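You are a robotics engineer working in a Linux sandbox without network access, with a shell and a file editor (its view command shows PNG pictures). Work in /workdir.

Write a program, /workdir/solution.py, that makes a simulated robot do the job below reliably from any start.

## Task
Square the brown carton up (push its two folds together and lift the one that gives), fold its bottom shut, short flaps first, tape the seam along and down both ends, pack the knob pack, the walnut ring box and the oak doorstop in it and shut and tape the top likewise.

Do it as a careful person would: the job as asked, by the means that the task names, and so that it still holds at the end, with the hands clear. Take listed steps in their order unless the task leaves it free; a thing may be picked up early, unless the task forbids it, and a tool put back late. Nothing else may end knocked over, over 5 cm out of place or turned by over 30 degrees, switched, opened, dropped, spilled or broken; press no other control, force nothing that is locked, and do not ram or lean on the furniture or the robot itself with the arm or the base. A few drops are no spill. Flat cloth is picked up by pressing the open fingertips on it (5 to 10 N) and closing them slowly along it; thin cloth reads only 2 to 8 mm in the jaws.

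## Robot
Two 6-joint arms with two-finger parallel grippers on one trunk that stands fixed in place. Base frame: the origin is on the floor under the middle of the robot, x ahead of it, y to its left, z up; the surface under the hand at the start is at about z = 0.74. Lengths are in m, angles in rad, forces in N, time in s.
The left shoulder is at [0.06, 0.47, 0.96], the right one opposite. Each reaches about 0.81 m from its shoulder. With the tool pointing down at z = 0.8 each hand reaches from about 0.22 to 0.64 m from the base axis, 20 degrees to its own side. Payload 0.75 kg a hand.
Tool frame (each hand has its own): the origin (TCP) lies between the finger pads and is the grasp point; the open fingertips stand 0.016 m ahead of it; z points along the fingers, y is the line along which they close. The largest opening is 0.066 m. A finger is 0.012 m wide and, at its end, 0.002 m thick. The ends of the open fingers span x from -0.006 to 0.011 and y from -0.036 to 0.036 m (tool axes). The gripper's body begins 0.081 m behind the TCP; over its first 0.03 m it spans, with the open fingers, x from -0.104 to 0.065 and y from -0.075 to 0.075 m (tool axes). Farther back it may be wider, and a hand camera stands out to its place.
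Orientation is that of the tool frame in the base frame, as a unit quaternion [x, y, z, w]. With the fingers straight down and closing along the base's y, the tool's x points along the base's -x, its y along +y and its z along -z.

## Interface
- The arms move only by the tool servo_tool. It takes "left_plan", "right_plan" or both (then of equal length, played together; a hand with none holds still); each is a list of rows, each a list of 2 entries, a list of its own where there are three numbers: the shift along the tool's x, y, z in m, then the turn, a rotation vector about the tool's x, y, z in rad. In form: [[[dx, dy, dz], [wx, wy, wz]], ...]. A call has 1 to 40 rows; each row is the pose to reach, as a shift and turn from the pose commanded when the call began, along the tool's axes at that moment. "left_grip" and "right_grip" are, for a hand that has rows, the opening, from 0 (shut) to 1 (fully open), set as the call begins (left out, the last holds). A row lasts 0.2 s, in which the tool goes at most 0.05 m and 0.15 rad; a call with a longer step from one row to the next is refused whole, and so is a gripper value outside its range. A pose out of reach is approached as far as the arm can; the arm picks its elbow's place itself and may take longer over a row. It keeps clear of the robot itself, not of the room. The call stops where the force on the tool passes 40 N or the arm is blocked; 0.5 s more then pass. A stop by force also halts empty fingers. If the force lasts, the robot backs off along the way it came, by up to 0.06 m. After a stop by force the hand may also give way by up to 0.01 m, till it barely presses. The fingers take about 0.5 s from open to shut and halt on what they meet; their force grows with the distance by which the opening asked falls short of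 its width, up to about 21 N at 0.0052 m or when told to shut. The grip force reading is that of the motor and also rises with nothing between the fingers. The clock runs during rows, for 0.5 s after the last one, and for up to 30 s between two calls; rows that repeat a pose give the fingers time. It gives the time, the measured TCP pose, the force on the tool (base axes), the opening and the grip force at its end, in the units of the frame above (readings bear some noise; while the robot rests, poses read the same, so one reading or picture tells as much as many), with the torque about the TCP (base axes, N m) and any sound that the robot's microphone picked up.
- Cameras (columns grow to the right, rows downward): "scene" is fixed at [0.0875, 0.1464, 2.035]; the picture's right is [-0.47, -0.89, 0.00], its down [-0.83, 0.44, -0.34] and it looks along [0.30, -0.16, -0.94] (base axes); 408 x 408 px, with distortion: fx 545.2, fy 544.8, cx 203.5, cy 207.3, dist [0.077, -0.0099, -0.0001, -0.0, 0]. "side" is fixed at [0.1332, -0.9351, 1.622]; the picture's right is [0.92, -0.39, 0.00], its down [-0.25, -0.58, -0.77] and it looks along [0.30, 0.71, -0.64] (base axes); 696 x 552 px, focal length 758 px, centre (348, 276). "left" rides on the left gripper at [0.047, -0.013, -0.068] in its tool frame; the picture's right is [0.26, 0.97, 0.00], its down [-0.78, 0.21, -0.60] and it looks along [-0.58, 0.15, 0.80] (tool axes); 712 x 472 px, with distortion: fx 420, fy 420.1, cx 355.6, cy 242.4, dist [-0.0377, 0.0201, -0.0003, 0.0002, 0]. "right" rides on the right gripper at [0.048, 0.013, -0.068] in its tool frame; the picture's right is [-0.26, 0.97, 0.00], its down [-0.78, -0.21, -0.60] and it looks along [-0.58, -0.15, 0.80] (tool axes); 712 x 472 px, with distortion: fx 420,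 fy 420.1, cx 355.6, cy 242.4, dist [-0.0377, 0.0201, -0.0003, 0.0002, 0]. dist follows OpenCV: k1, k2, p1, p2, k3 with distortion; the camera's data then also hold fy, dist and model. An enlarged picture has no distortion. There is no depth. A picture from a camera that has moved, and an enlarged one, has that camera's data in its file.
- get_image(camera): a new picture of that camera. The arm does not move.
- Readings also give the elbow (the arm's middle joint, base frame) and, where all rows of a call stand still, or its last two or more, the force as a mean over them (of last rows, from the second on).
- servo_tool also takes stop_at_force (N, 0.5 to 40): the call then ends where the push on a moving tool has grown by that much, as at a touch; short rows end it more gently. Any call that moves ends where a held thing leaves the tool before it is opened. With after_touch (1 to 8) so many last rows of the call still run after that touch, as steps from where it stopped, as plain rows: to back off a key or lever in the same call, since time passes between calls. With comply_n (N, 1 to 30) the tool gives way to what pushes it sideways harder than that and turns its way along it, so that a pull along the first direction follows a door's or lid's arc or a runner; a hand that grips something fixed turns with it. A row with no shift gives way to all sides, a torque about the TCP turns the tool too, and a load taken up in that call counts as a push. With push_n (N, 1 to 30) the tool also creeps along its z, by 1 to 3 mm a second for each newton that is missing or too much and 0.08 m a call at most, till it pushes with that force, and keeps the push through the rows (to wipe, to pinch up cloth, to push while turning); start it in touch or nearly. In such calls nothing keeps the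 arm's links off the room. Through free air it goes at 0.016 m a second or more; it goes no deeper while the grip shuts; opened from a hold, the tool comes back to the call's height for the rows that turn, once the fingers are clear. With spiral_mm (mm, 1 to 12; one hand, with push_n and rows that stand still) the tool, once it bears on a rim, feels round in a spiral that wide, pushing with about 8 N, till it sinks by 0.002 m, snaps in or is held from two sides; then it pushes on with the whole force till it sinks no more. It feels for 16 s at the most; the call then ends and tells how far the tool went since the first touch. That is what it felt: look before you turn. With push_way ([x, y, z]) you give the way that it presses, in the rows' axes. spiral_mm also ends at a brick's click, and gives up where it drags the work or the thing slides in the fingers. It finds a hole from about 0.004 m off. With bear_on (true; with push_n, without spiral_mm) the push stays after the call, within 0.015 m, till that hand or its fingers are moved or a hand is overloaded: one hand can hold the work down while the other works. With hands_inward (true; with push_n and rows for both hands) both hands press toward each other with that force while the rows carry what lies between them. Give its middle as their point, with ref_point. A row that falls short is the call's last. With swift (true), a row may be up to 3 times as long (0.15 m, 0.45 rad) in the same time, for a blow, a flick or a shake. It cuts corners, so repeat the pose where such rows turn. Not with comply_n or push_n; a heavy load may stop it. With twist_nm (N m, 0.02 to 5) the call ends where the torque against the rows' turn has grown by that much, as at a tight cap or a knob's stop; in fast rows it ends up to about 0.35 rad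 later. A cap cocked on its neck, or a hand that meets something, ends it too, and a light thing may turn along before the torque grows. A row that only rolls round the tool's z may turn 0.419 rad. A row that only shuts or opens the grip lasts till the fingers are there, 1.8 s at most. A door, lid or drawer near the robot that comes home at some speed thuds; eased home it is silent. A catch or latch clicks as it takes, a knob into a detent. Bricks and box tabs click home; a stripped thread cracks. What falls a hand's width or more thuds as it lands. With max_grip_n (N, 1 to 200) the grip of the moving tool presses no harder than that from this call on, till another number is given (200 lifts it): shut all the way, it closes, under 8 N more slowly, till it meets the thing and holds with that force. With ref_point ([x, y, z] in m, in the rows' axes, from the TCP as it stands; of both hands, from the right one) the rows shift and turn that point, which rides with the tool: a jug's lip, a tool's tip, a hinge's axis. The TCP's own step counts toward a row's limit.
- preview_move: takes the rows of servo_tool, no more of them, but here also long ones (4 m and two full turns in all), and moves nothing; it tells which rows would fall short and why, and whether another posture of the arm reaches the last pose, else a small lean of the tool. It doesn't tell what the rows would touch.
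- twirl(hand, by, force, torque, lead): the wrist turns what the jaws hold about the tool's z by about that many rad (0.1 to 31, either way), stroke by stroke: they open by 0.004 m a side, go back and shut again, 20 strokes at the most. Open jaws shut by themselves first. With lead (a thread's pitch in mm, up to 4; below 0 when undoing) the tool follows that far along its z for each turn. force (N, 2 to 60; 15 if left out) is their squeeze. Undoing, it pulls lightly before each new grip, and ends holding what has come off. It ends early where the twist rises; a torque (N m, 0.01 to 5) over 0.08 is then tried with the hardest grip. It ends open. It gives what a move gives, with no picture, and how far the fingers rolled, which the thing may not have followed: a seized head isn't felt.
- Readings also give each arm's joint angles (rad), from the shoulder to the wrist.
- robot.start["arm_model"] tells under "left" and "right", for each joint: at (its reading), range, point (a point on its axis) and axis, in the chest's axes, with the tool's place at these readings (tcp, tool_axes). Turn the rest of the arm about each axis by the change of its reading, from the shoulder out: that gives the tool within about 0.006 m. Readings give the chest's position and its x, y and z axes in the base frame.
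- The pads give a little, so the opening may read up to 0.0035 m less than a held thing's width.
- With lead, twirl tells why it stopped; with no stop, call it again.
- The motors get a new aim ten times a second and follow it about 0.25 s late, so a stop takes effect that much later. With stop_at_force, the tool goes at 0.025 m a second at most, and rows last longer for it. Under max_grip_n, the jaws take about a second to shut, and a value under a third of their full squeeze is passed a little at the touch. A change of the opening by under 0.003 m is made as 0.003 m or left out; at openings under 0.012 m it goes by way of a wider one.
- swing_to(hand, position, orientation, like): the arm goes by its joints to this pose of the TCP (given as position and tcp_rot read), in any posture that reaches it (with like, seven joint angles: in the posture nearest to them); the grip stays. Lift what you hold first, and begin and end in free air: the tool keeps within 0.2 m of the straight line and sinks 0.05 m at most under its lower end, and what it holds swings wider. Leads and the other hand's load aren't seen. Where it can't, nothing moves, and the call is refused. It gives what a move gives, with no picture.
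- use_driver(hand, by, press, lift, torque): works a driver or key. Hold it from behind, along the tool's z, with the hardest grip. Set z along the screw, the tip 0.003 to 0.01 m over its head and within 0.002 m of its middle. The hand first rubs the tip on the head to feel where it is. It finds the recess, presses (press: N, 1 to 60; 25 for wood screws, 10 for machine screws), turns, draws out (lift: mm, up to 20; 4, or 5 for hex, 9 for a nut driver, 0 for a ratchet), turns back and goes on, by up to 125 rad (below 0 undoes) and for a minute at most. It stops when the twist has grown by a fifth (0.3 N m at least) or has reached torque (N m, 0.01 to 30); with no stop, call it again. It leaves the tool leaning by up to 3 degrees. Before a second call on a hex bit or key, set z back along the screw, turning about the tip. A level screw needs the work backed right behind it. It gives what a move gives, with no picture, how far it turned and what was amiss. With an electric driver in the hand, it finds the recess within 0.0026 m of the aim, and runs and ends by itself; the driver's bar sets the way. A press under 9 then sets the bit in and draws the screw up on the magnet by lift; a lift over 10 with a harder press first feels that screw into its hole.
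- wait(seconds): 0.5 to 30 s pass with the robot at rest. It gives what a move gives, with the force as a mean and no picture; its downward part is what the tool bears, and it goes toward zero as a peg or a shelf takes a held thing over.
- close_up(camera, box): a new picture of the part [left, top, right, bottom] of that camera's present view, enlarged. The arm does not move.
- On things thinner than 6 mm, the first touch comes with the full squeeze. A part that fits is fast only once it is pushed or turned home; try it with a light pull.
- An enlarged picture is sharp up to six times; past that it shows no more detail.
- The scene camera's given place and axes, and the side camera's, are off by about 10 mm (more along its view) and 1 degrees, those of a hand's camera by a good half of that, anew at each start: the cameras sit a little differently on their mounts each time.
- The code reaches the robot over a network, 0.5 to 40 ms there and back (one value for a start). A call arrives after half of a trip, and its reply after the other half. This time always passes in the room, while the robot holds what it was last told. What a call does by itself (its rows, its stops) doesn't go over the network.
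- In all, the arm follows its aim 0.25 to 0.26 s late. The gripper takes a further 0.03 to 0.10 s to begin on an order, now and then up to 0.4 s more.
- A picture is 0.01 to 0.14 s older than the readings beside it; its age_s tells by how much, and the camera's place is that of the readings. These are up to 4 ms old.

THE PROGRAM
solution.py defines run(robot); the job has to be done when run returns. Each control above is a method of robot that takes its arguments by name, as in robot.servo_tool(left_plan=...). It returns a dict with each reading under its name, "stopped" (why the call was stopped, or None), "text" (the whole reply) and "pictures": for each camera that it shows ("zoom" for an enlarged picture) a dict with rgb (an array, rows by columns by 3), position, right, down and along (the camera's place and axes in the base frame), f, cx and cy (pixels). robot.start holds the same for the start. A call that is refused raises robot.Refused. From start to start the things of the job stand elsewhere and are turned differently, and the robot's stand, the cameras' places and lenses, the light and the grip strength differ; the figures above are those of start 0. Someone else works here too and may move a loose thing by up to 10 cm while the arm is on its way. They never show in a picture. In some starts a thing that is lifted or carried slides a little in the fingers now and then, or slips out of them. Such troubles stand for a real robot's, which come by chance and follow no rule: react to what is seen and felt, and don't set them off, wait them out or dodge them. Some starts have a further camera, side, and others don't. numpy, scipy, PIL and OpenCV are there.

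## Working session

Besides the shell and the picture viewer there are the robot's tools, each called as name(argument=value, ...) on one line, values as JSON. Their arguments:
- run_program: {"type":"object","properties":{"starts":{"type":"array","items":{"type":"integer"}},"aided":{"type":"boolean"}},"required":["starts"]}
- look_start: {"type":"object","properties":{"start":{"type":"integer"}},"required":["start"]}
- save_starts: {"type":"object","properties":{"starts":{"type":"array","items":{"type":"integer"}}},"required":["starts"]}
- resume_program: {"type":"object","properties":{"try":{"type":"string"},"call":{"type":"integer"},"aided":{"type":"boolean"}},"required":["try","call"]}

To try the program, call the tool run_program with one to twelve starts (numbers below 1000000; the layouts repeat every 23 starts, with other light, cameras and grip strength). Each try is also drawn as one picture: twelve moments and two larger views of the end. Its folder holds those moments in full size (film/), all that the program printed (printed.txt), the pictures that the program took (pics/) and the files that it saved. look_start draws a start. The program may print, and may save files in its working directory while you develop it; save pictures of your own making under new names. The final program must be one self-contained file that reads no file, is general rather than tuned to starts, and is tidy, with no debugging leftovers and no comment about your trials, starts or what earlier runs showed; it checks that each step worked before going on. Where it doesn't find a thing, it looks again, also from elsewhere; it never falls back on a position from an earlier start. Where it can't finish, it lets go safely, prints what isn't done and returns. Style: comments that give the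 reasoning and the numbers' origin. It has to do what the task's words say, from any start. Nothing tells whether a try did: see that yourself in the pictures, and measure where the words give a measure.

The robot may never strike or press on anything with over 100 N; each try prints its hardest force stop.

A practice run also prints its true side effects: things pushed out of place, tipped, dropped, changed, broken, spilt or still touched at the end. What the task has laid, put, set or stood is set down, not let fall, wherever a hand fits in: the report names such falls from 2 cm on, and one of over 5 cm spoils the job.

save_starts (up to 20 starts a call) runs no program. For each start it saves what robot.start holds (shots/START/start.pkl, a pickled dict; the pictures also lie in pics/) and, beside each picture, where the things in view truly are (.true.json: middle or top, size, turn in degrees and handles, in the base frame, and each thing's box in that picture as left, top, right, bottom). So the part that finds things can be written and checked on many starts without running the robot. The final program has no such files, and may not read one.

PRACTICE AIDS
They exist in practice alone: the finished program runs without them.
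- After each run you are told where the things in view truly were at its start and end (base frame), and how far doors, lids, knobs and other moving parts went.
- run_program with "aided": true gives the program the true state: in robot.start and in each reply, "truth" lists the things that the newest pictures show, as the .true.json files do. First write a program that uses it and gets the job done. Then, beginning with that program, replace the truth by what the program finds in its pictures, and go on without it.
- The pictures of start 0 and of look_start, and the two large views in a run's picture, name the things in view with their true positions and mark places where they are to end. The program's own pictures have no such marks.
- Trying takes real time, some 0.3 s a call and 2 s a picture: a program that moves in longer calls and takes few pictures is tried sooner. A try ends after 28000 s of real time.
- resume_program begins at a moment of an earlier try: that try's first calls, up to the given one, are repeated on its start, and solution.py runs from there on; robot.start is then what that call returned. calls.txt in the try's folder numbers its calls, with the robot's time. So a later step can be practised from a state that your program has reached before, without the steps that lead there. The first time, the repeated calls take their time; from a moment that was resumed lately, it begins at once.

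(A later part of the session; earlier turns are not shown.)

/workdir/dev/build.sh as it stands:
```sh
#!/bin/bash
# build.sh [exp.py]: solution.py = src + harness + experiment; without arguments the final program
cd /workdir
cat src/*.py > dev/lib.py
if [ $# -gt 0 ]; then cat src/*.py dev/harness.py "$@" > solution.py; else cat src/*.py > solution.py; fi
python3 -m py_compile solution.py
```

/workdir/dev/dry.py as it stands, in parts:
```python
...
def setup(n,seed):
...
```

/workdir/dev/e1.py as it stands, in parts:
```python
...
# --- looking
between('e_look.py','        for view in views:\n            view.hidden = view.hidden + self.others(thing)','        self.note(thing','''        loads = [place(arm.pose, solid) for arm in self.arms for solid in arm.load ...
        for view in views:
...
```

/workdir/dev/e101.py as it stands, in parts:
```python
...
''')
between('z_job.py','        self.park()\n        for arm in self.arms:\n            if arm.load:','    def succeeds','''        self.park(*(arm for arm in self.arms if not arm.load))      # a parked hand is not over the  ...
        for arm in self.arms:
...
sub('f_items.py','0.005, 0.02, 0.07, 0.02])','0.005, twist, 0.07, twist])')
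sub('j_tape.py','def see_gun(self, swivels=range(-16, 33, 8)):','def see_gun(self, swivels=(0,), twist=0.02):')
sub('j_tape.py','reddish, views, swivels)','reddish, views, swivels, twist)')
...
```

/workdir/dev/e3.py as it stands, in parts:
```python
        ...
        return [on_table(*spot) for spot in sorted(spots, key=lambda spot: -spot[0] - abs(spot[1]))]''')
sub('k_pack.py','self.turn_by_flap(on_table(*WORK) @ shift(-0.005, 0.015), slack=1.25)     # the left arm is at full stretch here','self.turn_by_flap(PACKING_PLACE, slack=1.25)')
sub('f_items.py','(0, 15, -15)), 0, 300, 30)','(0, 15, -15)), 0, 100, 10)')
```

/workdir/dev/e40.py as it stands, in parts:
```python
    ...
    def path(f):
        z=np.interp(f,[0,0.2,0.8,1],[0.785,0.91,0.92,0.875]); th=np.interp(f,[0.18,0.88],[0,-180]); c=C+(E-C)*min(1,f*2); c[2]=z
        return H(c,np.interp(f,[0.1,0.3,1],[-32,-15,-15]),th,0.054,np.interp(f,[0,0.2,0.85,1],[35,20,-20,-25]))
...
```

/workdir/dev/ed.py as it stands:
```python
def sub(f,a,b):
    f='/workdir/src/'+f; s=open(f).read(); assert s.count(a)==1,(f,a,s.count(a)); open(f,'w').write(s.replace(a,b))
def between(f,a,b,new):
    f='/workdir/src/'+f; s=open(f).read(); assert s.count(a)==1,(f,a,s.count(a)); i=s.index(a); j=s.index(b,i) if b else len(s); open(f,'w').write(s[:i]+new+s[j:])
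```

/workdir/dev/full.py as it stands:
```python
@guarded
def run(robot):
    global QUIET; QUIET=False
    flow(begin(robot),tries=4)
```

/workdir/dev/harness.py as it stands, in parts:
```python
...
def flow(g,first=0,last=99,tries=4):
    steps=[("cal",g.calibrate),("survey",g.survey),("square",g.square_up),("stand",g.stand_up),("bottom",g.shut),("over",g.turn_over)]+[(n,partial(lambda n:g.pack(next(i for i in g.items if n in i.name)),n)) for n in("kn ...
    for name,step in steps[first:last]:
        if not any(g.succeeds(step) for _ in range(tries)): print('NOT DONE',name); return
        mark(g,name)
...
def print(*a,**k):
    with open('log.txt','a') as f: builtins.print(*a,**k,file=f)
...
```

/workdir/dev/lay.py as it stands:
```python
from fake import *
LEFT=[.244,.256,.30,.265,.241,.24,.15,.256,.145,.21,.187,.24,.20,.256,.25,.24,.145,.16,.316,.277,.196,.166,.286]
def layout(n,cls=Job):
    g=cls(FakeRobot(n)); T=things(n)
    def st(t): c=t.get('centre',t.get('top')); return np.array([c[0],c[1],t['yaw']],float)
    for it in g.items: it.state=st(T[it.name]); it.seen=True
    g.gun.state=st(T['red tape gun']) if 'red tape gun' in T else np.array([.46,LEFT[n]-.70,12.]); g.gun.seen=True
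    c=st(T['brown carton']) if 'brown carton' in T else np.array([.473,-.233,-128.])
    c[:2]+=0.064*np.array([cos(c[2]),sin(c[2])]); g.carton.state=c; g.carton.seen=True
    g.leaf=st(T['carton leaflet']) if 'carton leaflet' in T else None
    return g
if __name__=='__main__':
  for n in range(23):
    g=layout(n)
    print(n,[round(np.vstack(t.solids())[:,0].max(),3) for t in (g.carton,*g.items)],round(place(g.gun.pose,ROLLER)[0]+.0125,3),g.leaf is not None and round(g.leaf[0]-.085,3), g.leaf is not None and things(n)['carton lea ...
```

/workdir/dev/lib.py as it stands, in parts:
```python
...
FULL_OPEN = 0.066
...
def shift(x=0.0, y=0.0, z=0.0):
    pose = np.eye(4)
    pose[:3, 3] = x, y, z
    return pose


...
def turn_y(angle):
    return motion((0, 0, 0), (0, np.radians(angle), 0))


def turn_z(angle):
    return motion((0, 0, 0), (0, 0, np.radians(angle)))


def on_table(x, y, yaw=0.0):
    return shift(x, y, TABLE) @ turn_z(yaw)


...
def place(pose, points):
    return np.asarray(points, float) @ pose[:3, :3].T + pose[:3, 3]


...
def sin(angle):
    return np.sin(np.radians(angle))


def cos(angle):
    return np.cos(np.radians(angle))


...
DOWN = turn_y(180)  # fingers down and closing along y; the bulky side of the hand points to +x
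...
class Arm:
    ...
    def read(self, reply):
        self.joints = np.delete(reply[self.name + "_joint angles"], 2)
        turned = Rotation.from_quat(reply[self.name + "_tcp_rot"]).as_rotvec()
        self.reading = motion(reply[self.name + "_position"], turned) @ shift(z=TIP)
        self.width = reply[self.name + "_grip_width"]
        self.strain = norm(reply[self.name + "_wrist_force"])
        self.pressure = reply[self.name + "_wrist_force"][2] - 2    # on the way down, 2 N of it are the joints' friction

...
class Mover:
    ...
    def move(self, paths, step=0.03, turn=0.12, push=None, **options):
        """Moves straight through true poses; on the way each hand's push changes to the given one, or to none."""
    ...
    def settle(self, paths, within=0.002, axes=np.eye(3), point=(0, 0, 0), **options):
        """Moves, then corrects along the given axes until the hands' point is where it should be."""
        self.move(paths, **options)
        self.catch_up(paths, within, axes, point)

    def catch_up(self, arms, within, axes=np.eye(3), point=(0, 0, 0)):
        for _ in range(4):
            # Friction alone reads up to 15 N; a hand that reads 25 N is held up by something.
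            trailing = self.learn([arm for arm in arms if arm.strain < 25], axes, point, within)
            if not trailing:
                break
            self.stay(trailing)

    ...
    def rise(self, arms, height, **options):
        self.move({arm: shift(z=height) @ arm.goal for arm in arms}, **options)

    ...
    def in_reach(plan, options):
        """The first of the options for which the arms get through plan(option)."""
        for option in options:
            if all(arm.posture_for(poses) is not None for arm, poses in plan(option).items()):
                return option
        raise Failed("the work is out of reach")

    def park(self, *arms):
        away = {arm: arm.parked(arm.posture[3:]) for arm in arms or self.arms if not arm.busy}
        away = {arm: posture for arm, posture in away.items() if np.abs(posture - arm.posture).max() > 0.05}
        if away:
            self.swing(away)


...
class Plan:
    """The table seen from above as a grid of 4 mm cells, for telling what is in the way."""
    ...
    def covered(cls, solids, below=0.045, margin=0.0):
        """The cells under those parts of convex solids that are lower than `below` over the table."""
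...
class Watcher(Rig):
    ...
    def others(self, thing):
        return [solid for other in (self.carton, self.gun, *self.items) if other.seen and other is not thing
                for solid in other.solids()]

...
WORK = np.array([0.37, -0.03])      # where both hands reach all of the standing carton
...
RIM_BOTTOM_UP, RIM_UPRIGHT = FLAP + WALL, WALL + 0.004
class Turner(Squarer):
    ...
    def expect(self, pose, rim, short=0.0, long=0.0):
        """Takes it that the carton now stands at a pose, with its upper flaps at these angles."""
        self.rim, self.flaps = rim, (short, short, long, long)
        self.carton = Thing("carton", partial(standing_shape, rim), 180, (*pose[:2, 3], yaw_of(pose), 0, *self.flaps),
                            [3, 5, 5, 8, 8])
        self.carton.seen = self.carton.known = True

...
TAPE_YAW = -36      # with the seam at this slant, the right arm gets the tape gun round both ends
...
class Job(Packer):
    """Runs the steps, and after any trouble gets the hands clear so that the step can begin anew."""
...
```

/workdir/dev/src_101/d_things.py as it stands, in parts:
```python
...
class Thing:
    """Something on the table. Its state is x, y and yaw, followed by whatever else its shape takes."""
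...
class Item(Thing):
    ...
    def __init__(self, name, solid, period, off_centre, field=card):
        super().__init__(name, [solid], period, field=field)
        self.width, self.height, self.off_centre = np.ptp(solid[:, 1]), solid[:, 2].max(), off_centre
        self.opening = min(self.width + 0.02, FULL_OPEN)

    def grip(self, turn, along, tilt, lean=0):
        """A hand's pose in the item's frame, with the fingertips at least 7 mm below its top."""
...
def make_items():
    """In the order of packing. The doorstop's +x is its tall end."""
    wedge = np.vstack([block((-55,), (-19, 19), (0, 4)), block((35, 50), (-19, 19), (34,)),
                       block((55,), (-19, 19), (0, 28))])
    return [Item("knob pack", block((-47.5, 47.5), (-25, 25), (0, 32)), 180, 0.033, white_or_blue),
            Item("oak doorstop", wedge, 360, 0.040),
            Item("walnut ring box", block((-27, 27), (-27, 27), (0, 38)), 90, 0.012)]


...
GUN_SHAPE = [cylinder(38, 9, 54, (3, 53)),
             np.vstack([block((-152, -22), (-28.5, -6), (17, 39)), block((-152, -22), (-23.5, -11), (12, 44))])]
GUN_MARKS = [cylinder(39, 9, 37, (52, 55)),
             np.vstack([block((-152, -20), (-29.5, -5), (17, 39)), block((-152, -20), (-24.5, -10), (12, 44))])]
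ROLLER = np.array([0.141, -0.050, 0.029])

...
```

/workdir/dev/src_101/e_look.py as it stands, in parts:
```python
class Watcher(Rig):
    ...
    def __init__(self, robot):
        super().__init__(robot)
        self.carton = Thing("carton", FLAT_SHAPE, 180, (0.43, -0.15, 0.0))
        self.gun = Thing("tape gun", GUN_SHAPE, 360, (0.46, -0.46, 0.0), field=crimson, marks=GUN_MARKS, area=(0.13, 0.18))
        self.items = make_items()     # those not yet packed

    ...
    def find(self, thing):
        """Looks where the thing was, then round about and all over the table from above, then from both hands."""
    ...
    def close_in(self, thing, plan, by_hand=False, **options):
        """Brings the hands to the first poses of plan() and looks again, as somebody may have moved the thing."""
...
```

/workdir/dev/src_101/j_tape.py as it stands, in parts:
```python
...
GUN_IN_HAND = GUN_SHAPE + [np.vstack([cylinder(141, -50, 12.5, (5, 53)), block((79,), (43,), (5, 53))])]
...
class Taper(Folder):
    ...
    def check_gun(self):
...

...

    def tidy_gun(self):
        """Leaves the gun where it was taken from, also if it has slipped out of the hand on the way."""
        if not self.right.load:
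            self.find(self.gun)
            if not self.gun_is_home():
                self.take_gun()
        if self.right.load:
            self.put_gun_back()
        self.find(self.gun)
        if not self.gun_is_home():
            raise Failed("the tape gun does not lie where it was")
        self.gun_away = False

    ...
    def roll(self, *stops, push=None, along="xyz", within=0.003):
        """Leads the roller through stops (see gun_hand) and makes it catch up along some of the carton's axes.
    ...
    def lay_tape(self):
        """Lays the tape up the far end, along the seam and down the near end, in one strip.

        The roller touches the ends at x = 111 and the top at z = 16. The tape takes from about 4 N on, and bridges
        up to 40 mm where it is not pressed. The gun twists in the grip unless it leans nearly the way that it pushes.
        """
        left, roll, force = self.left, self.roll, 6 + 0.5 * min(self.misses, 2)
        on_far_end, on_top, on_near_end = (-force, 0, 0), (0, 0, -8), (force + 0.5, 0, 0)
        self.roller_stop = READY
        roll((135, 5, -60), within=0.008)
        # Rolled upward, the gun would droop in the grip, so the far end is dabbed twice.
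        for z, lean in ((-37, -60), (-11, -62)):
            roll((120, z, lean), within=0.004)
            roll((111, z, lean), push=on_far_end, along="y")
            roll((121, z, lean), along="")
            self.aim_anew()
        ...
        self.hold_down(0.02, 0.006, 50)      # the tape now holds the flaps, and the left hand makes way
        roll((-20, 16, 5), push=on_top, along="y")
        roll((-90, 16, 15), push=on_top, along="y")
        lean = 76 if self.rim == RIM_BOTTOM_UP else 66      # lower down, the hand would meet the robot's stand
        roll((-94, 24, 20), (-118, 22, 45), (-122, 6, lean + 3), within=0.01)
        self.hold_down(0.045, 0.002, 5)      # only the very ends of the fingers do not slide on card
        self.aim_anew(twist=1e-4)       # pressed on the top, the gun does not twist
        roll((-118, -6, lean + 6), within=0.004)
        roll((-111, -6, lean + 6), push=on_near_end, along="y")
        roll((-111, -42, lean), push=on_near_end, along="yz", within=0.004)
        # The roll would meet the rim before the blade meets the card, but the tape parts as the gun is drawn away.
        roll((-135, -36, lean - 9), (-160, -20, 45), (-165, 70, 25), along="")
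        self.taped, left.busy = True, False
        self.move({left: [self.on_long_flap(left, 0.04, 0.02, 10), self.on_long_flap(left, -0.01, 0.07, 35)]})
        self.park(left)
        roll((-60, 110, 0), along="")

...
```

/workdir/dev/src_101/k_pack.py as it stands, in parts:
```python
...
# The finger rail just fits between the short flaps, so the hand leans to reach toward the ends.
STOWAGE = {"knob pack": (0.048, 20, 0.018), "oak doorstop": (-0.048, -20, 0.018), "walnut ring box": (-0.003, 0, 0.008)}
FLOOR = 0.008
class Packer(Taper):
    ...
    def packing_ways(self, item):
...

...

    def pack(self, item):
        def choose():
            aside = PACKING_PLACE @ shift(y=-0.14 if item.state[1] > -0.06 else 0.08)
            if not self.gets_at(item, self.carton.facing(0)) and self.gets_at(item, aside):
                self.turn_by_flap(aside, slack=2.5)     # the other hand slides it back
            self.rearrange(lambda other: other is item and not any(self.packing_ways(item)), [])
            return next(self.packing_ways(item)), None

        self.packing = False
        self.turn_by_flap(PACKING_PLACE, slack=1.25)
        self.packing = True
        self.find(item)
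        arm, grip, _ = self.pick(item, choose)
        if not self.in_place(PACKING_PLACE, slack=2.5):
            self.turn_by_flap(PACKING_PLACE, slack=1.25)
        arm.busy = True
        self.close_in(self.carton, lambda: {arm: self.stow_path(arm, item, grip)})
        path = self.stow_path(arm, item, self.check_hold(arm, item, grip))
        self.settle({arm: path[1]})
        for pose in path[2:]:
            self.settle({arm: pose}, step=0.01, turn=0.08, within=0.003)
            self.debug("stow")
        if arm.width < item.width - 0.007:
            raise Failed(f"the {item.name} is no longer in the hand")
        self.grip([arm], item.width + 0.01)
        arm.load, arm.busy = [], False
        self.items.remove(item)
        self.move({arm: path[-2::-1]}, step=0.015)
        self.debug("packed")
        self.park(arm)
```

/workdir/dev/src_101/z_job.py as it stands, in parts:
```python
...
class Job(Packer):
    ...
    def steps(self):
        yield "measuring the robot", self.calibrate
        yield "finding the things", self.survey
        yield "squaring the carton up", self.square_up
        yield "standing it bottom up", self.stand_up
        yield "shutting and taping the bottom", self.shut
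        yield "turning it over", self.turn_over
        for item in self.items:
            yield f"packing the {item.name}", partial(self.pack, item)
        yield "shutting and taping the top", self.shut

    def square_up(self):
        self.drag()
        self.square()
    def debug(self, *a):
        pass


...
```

```bash
cd /workdir/dev; cat > e102.py <<'EOF'
from ed import *
# near end
sub('j_tape.py','6 + 0.5 * min(self.misses, 2)','6 + 0.5 * min(self.misses, 3)')
sub('j_tape.py','(force + 0.5, 0, 0)','(force + 1.25, 0, 0)')
sub('j_tape.py','roll((-111, -6, lean + 6), push=on_near_end, along="y")','roll((-111, -7, lean + 6), push=on_near_end, along="yz", within=0.004)')
# packing
sub('k_pack.py','{"knob pack": (0.048, 20, 0.018), "oak doorstop": (-0.048, -20, 0.018), "walnut ring box": (-0.003, 0, 0.008)}',
 '{"knob pack": (0.056, 24, 0.018), "oak doorstop": (-0.052, -23, 0.018), "walnut ring box": (-0.002, 0, 0.008)}')
sub('k_pack.py','    def pack(self, item):\n','    def pack(self):\n')
sub('k_pack.py','''        self.find(item)
        arm, grip, _ = self.pick''','''        for item in self.items:
            self.find(item)
        # The ring box goes in last, between the others, unless they have proved hard to get at.
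        item = min(self.items, key=lambda item: item.tries + 1.6 * (item.period == 90) - 0.5 * any(self.packing_ways(item)))
        item.tries += 1
        arm, grip, _ = self.pick''')
between('k_pack.py','        for pose in path[2:]:','        if arm.width < item.width','''        for pose in path[2:-1]:
            self.settle({arm: pose}, step=0.01, turn=0.08, within=0.003)
        for aside in (0, -0.008, 0.008, 0):     # it is not forced down on an item that is in its way
            self.move({arm: [shift(aside) @ pose for pose in path[-2:]]}, step=0.01)
            if arm.pressure < 4:
                self.catch_up([arm], 0.003)
                break
        self.debug("stow")
''')
sub('d_things.py','''        self.opening = min(self.width + 0.02, FULL_OPEN)
''','''        self.opening = min(self.width + 0.02, FULL_OPEN)
        self.tries = 0      # at packing it
''')
sub('d_things.py','"""In the order of packing. The doorstop\'s +x is its tall end."""','"""The doorstop\'s +x is its tall end."""')
sub('z_job.py','''        for item in self.items:
            yield f"packing the {item.name}", partial(self.pack, item)
''','''        for which in ("first", "second", "third"):
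            yield f"packing the {which} item", self.pack
''')
# fallen gun
sub('d_things.py','''ROLLER = np.array''','''# Fallen on its hub, it shows its plate, which covers part of the hub's other end.
FALLEN_SHAPE = [solid * (1, -1, 1) for solid in GUN_SHAPE]
FALLEN_MARKS = [solid * (1, -1, 1) for solid in GUN_MARKS]
ROLLER = np.array''')
sub('e_look.py','''        self.items = make_items() ''','''        self.fallen_gun = Thing("tape gun", FALLEN_SHAPE, 360, (0.43, -0.38, 0.0), field=crimson, marks=FALLEN_MARKS)
        self.items = make_items() ''')
sub('j_tape.py','''    def tidy_gun(self):''','''    def turn_gun_over(self):
        """Lifts the fallen gun by the end of its handle, so that it swivels down in the fingers, and lays it on its plate.

        It hangs up to 25 degrees short of plumb, so the hand rocks to get it past that before its nose is set down.
        """
        def way(option):
            def hand(pose, x, up, tilt=0):
                return pose @ shift(x, 0.017, 0.028 + up) @ turn_y(-tilt) @ turn_z(spin) @ DOWN @ shift(z=0.008)

            ahead, yaw, spin = option
            fallen, nose = self.fallen_gun.pose, self.gun_home @ shift(ahead) @ turn_z(yaw)
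            return {arm: [hand(fallen, -0.107, 0.12), hand(fallen, -0.107, 0), hand(fallen, -0.07, 0.29),
                          hand(nose, 0.1, 0.3), hand(nose, 0.1, 0.3, 40), hand(nose, 0, 0.29),
                          *(hand(nose, 0.26 * sin(angle), 0.26 * cos(angle)) for angle in range(10, 91, 10))]}

        def plan():
            return way(self.in_reach(way, itertools.product((0.1, 0.07, 0.04, 0.01), (180, 165, 195), (0, 180))))

        arm = self.right
        self.close_in(self.fallen_gun, plan, by_hand=True, grip=0.75)
        _, grip, *path = plan()[arm]
        self.settle({arm: shift(z=0.05) @ grip})
        self.settle({arm: grip}, step=0.012)
        self.grip([arm], 0)
        self.check_gun()
        self.fallen_gun.seen = False
        self.settle({arm: path[0]}, 0.008, step=0.02)
        self.debug("hung")
        self.move({arm: path[1:4]}, step=0.02, turn=0.1)
        self.debug("rocked")
        self.settle({arm: path[4:]}, 0.005, step=0.02)
        self.grip([arm], 0.05)
        self.rise([arm], 0.16)
        self.park(arm)

    def tidy_gun(self):''')
EOF
PYTHONPATH=. python3 e102.py
python3 - <<'EOF'
s=open('/workdir/dev/harness.py').read()
s=s.replace('''[(n,partial(lambda n:g.pack(next(i for i in g.items if n in i.name)),n)) for n in("knob","doorstop","ring")]''','''[(n,g.pack) for n in("one","two","three")]''')
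open('/workdir/dev/harness.py','w').write(s)
EOF
cd ..; dev/build.sh dev/full.py; cd dev; sed -n '60,200p' dry.py
```

```text
    def seat(s,arm,grip,shape,field,views,swivels=(0,),twist=0):
        if len(swivels)>1: grip=grip@inv(motion((0,0,0),(0,np.radians(s.rng.uniform(-8,6)),0)))
        arm.load=[place(inv(grip),x) for x in shape]; return grip,1
    def check_tape(s): s.find_standing(); s.end_views()
    def succeeds(s,step,*a):
        def f(*a):
            try: step(*a)
            except Failed as e:
                if sum('!' in l for l in s.log)<3: s.log.append('\n    !'+'>'.join(f.name for f in traceback.extract_tb(e.__traceback__)[1:] if f.name not in('move','settle','<dictcomp>','plan','follow'))[-60:]+': '+str(e)[:60]+' ')
                raise
        return Job.succeeds(s,f,*a)
lib.print=lambda *a:None
def setup(n,seed):
    g=layout(n,Dry); g.log=[]; g.hits={}; g.calls=0; g.cur=None; g.moved=0; g.rng=r=np.random.default_rng(seed*100+n); P=Plan.points()
    g.robot.Refused=KeyError; g.robot.wait=lambda **k:None
    g.stand=(g.leaf[0]-.085) if g.leaf is not None else 1
    for a in g.arms: a.errors=r.normal(0,1,9)*g.ARM_SPREAD*0.8; a.rebase()
    far=max(.615,np.vstack(g.others(None))[:,0].max()+.025); g.left.far=g.right.far=far
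    if seed:
        it=(g.items+[g.carton,g.gun])[r.integers(5)]; s0=it.state.copy()
        for _ in range(100):
            it.state=s0+np.r_[r.uniform(-.07,.07,2),r.uniform(-20,20)]; c=np.vstack(it.solids())
            if not (Plan.covered(it.solids())&Plan.covered(g.others(it),1,.01)).any() and c[:,0].min()>.26 and c[:,0].max()<far-.02 and c[:,1].max()<LEFT[n] and c[:,1].min()>LEFT[n]-.8: g.log.append('(%s %s)'%(it.name[:4],np.round(it.state-s0,2))); break
        else: it.state=s0
    g.table=(P[...,0]>.282)&(P[...,0]<far-.009)&(P[...,1]<LEFT[n]-EDGE)&(P[...,1]>LEFT[n]-.8)&(P[...,1]>g.gun.state[1])
    g.park(); g.hits={}
    return g
def simulate(a):
    n,seed,last=a; t=time.time(); g=setup(n,seed)
    for name,step in list(g.steps())[2:last]:
        if not any(g.succeeds(step) for _ in range(2)): g.log.append('NOT DONE '+name); break
        g.log.append('|')
    print(n,seed,'%.0fs'%(time.time()-t),''.join(g.log),*['\n    x %s %s %.0f'%(*k,d*1e3) for k,d in g.hits.items() if not(k[0]=='carton' and 'fold_short' in k[1] or k[0]=='stand' and ('lay_tape' in k[1] or 'bring' in k[1]) or k==('platform','stand_up') and d<.013 or k==('table','turn_over') and d<.008)],flush=True)
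if __name__=='__main__':
    seeds=eval(sys.argv[1]); last=int(sys.argv[2]); ns=list(map(int,sys.argv[3:])) or range(23)
    from multiprocessing import Pool
    Pool(2).map(simulate,[(n,s,last) for s in seeds for n in ns],1)
```

```bash
cd /workdir/dev; cat > t6.py <<'EOF'
from dry import *
def one(n):
    g=setup(n,0); g.items=[]; g.expect(on_table(*WORK-.008,TAPE_YAW),RIM_BOTTOM_UP,85,65); g.moved=None; g.gun_home=g.gun.pose; g.gun.seen=False; out=[]
    g.grip=lambda arms,w:(Job.grip(g,arms,w),setattr(g.right,'width',.022) if w==0 else 0)
    for k in range(8):
        st=np.r_[g.rng.uniform(.33,.55),g.rng.uniform(-.55,-.25),g.rng.uniform(-180,180)]; g.fallen_gun.state[:]=st; g.park(); g.hits={}
        try: g.turn_gun_over(); out.append('ok'+''.join(' %s:%s:%.0f'%(k[0],k[1][-12:],v*1e3) for k,v in g.hits.items()))
        except Failed as e: out.append('%s %s'%(np.round(st,2),str(e)[:30]))
    print(n,g.gun_home[:2,3].round(2),' | '.join(out),flush=True)
from multiprocessing import Pool
Pool(2).map(one,range(0,23,2),1)
EOF
time OMP_NUM_THREADS=1 python3 t6.py 2>&1 | cut -c1-330 | tail -14; time OMP_NUM_THREADS=1 python3 dry.py [0] 99 2>&1 | cut -c1-150 | grep -v "^    !" | tail -50
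```

```text
0 [ 0.46 -0.46] [   0.4    -0.42 -169.8 ] the work is out of reach | [ 0.36 -0.35 52.99] the work is out of reach | [  0.47  -0.43 179.  ] the work is out of reach | [ 0.55 -0.34 54.17] the work is out of reach | [   0.48   -0.43 -131.37] the work is out of reach | [  0.49  -0.39 -68.31] the work is out of reach | [  0.44  -0.28
2 [ 0.46 -0.4 ] [  0.42  -0.49 -55.45] the work is out of reach | [ 0.44 -0.28 99.2 ] the work is out of reach | [  0.4   -0.27 -10.47] the work is out of reach | [   0.48   -0.52 -142.36] the work is out of reach | [ 0.37 -0.28 64.73] the work is out of reach | [  0.52  -0.36 -33.64] the work is out of reach | [  0.44  -0.37 13
6 [ 0.42 -0.54] ok | ok | ok | ok | ok | ok carton:urn_gun_over:10 carton:un_over>grip:6 | ok | ok stand:proach>swing:27 stand:urn_gun_over:32 stand:un_over>grip:32
4 [ 0.46 -0.46] ok | [   0.54   -0.35 -131.98] the work is out of reach | ok | ok | ok | ok | ok | ok
10 [ 0.46 -0.49] [  0.36  -0.28 -98.6 ] the work is out of reach | [  0.52  -0.46 169.14] the work is out of reach | [  0.44  -0.45 -78.32] the work is out of reach | [ 0.46 -0.45 64.31] the work is out of reach | [  0.36  -0.48 133.16] the work is out of reach | [   0.46   -0.47 -126.21] the work is out of reach | [  0.36  -0.4
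8 [ 0.43 -0.5 ] ok stand:proach>swing:14 stand:urn_gun_over:14 stand:un_over>grip:14 | ok | ok platform:urn_gun_over:2 | ok | ok | ok | ok | ok
14 [ 0.5  -0.44] ok | ok | ok | [   0.52   -0.5  -169.39] the work is out of reach | [  0.53  -0.32 171.88] the work is out of reach | ok carton:urn_gun_over:7 carton:un_over>grip:5 | ok | ok
12 [ 0.46 -0.5 ] ok | [  0.54  -0.27 136.89] the work is out of reach | ok | ok | ok | ok | ok | ok
16 [ 0.46 -0.55] ok | ok | ok | ok | [   0.48   -0.31 -126.38] the work is out of reach | [  0.54  -0.29 145.11] the work is out of reach | ok | ok platform:urn_gun_over:6
20 [ 0.46 -0.5 ] [  0.4   -0.52 -11.54] the work is out of reach | [   0.47   -0.38 -131.74] the work is out of reach | [  0.48  -0.37 -11.73] the work is out of reach | [   0.4    -0.27 -149.96] the work is out of reach | [  0.36  -0.44 -86.68] the work is out of reach | [ 0.47 -0.34 73.4 ] the work is out of reach | [ 0.5  -0.
18 [ 0.42 -0.37] ok stand:proach>swing:3 stand:urn_gun_over:3 stand:un_over>grip:3 platform:urn_gun_over:36 platform:un_over>grip:39 platform:un_over>rise:23 | ok platform:urn_gun_over:32 platform:un_over>grip:32 platform:un_over>rise:23 | ok platform:urn_gun_over:36 platform:un_over>grip:39 platform:un_over>rise:23 | ok platfor
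22 [ 0.46 -0.41] [  0.41  -0.28 -39.75] the work is out of reach | [ 0.37 -0.53  4.38] the work is out of reach | [  0.48  -0.43 125.39] the work is out of reach | [ 0.45 -0.31 23.45] the work is out of reach | [   0.46   -0.43 -140.5 ] the work is out of reach | [ 0.49 -0.29 81.01] the work is out of reach | [   0.42   -0.52 -1
0 0 8s ko||||k|o|w||
1 0 13s ow||||o|kk|w||
2 0 11s wko||||k|o|w||
3 0 9s kow||||k|o|w||
4 0 7s wk||||k|o|w||
5 0 14s oww||||o|kk|w||
6 0 11s wko||||k|o|w||
8 0 7s ok||||k|o|w||
7 0 10s kwo||||o|k|w||
9 0 11s wk||||k|oo|w||
10 0 9s wook||||k|o|w||
11 0 11s wo||||o|kk|w||
12 0 13s ok||||o|kk|w||
13 0 12s owk||||k|o|w||
14 0 11s wo||||o|kk|w||
16 0 7s kwo||||k|o|w||
15 0 16s wo||||o|kk|ww||
17 0 8s owkk||||k|o|w||
19 0 6s ko||||o|k|w||
18 0 10s wko||||o|k|w||
21 0 9s kwo||||k|o|w||
20 0 13s wkk||||k|oo|w||
22 0 8s ok||||k|o|w||
real	0m14.245s
user	0m27.368s
sys	0m0.113s

real	2m0.614s
user	3m51.672s
sys	0m0.443s
```

```bash
cd /workdir/dev; cat > e102b.py <<'EOF'
from ed import *
between('j_tape.py','            ahead, yaw, spin = option','        arm = self.right\n        self.close_in(self.fallen','''            rest, spin = option
            fallen, nose = self.fallen_gun.pose, rest @ shift(0.153) @ turn_z(180)
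            return {arm: [hand(fallen, -0.107, 0.12), hand(fallen, -0.107, 0), hand(fallen, -0.02, 0.29),
                          hand(nose, 0.12, 0.3), hand(nose, 0.12, 0.3, 40), hand(nose, 0.02, 0.29),
                          *(hand(nose, 0.26 * sin(angle), 0.26 * cos(angle)) for angle in range(10, 91, 10))]}

        def plan():
            taken = Plan.covered(self.others(None), 1.0, 0.015)
            rests = [on_table(x, self.gun_home[1, 3] + 0.03, yaw) for yaw in (60, 90, 30, 120, 0) for x in (0.42, 0.38)]
            rests.sort(key=lambda rest: (Plan.covered([place(rest, solid) for solid in GUN_IN_HAND]) & taken).any())
            return way(self.in_reach(way, itertools.product(rests, (0, 180))))

''')
EOF
PYTHONPATH=. python3 e102b.py; cd ..; dev/build.sh dev/full.py; cd dev; time OMP_NUM_THREADS=1 python3 t6.py 2>&1 | sed 's/the work is out of reach/X/g' | cut -c1-250 | tail -14; python3 -c "
from lay import *
g=layout(0,Job); print(g.right.limits)"
```

```text
0 [ 0.46 -0.46] ok | ok | ok | ok | ok | ok | ok | ok
2 [ 0.46 -0.4 ] ok | ok | ok | ok | ok | ok | ok | ok
4 [ 0.46 -0.46] ok | [   0.54   -0.35 -131.98] X | ok | ok | ok | ok | ok | ok
6 [ 0.42 -0.54] ok | ok | ok | ok | ok | ok carton:urn_gun_over:10 carton:un_over>grip:6 | ok | ok stand:proach>swing:27 stand:urn_gun_over:32 stand:un_over>grip:32
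8 [ 0.43 -0.5 ] ok stand:proach>swing:14 stand:urn_gun_over:14 stand:un_over>grip:14 | ok | ok platform:urn_gun_over:2 | ok | ok | ok | ok | ok
10 [ 0.46 -0.49] ok carton:urn_gun_over:12 carton:un_over>grip:9 | ok stand:proach>swing:27 stand:urn_gun_over:59 stand:un_over>grip:59 | ok | ok | ok | ok | ok | ok
12 [ 0.46 -0.5 ] ok | ok | ok | ok | ok | ok | ok | ok
14 [ 0.5  -0.44] ok | ok | ok | ok | [  0.53  -0.32 171.88] X | ok carton:urn_gun_over:7 carton:un_over>grip:5 | ok | ok
16 [ 0.46 -0.55] ok | ok | ok | ok | ok | [  0.54  -0.29 145.11] X | ok | ok platform:urn_gun_over:6
18 [ 0.42 -0.37] ok | ok stand:proach>swing:27 stand:urn_gun_over:46 stand:un_over>grip:46 | ok | ok | ok | ok | ok stand:proach>swing:8 stand:urn_gun_over:8 stand:un_over>grip:8 | ok stand:proach>swing:11 stand:urn_gun_over:11 stand:un_over>grip:11
20 [ 0.46 -0.5 ] ok | ok | ok | ok | ok | ok | ok | ok
22 [ 0.46 -0.41] ok carton:urn_gun_over:8 carton:un_over>grip:5 | ok | ok | ok | ok | ok | ok | ok
[[-3.034  3.034]
 [-1.795  1.202]
 [ 0.055  3.087]
 [-3.034  3.034]
 [-1.813  2.179]
 [-3.034  3.034]]
real	0m9.709s
user	0m17.524s
sys	0m0.114s
```

```bash
cd /workdir; ls; ls src dev | head -120; wc -l src/*.py; nproc
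```

```text
__pycache__
dev
pics
runs
shots
solution.py
src
start0
dev:
base.py
build.sh
c1.py
cam.py
dry.py
dry.txt
dry123.txt
e1.py
e10.py
e101.py
e102.py
e102b.py
e11.py
e12.py
e13.py
e14.py
e15.py
e16.py
e17.py
e18.py
e19.py
e2.py
e20.py
e21.py
e22.py
e23.py
e24.py
e25.py
e26.py
e27.py
e28.py
e29.py
e3.py
e30.py
e31.py
e32.py
e33.py
e34.py
e35.py
e36.py
e37.py
e38.py
e39.py
e4.py
e40.py
e41.py
e42.py
e43.py
e44.py
e45.py
e46.py
e5.py
e6.py
e7.py
e8.py
e9.py
e_tmp.py
ed.py
ed1.py
ed2.py
ed3.py
ed4.py
ed5.py
ed6.py
fake.py
fite.py
fitk.py
fitt.py
full.py
harness.py
hub.py
hub2.py
hub3.py
hub4.py
hub5.py
hue.py
kin.py
lastm.sh
lay.py
ld.py
lg.sh
lib.py
m.png
m1.png
mk.sh
mm.py
mont.py
ne.py
near.py
p1.py
p2.py
p3.py
p4.py
p5.py
plan.py
pr.sh
rect.py
sees.py
sim.py
slide.py
sq.py
src_095
src_096
src_099b
src_101
st.py
t1.py
t10.py
t2.py
t3.py
t4.py
t5.py
t6.py
t7.py
t8.py
t9.py
tab.py
tru.py
txt.py
   469 src/a_core.py
   168 src/b_view.py
   137 src/c_cal.py
   141 src/d_things.py
   112 src/e_look.py
   229 src/f_items.py
   159 src/g_square.py
   182 src/h_flip.py
   111 src/i_flaps.py
   301 src/j_tape.py
    81 src/k_pack.py
    70 src/z_job.py
  2160 total
2
```

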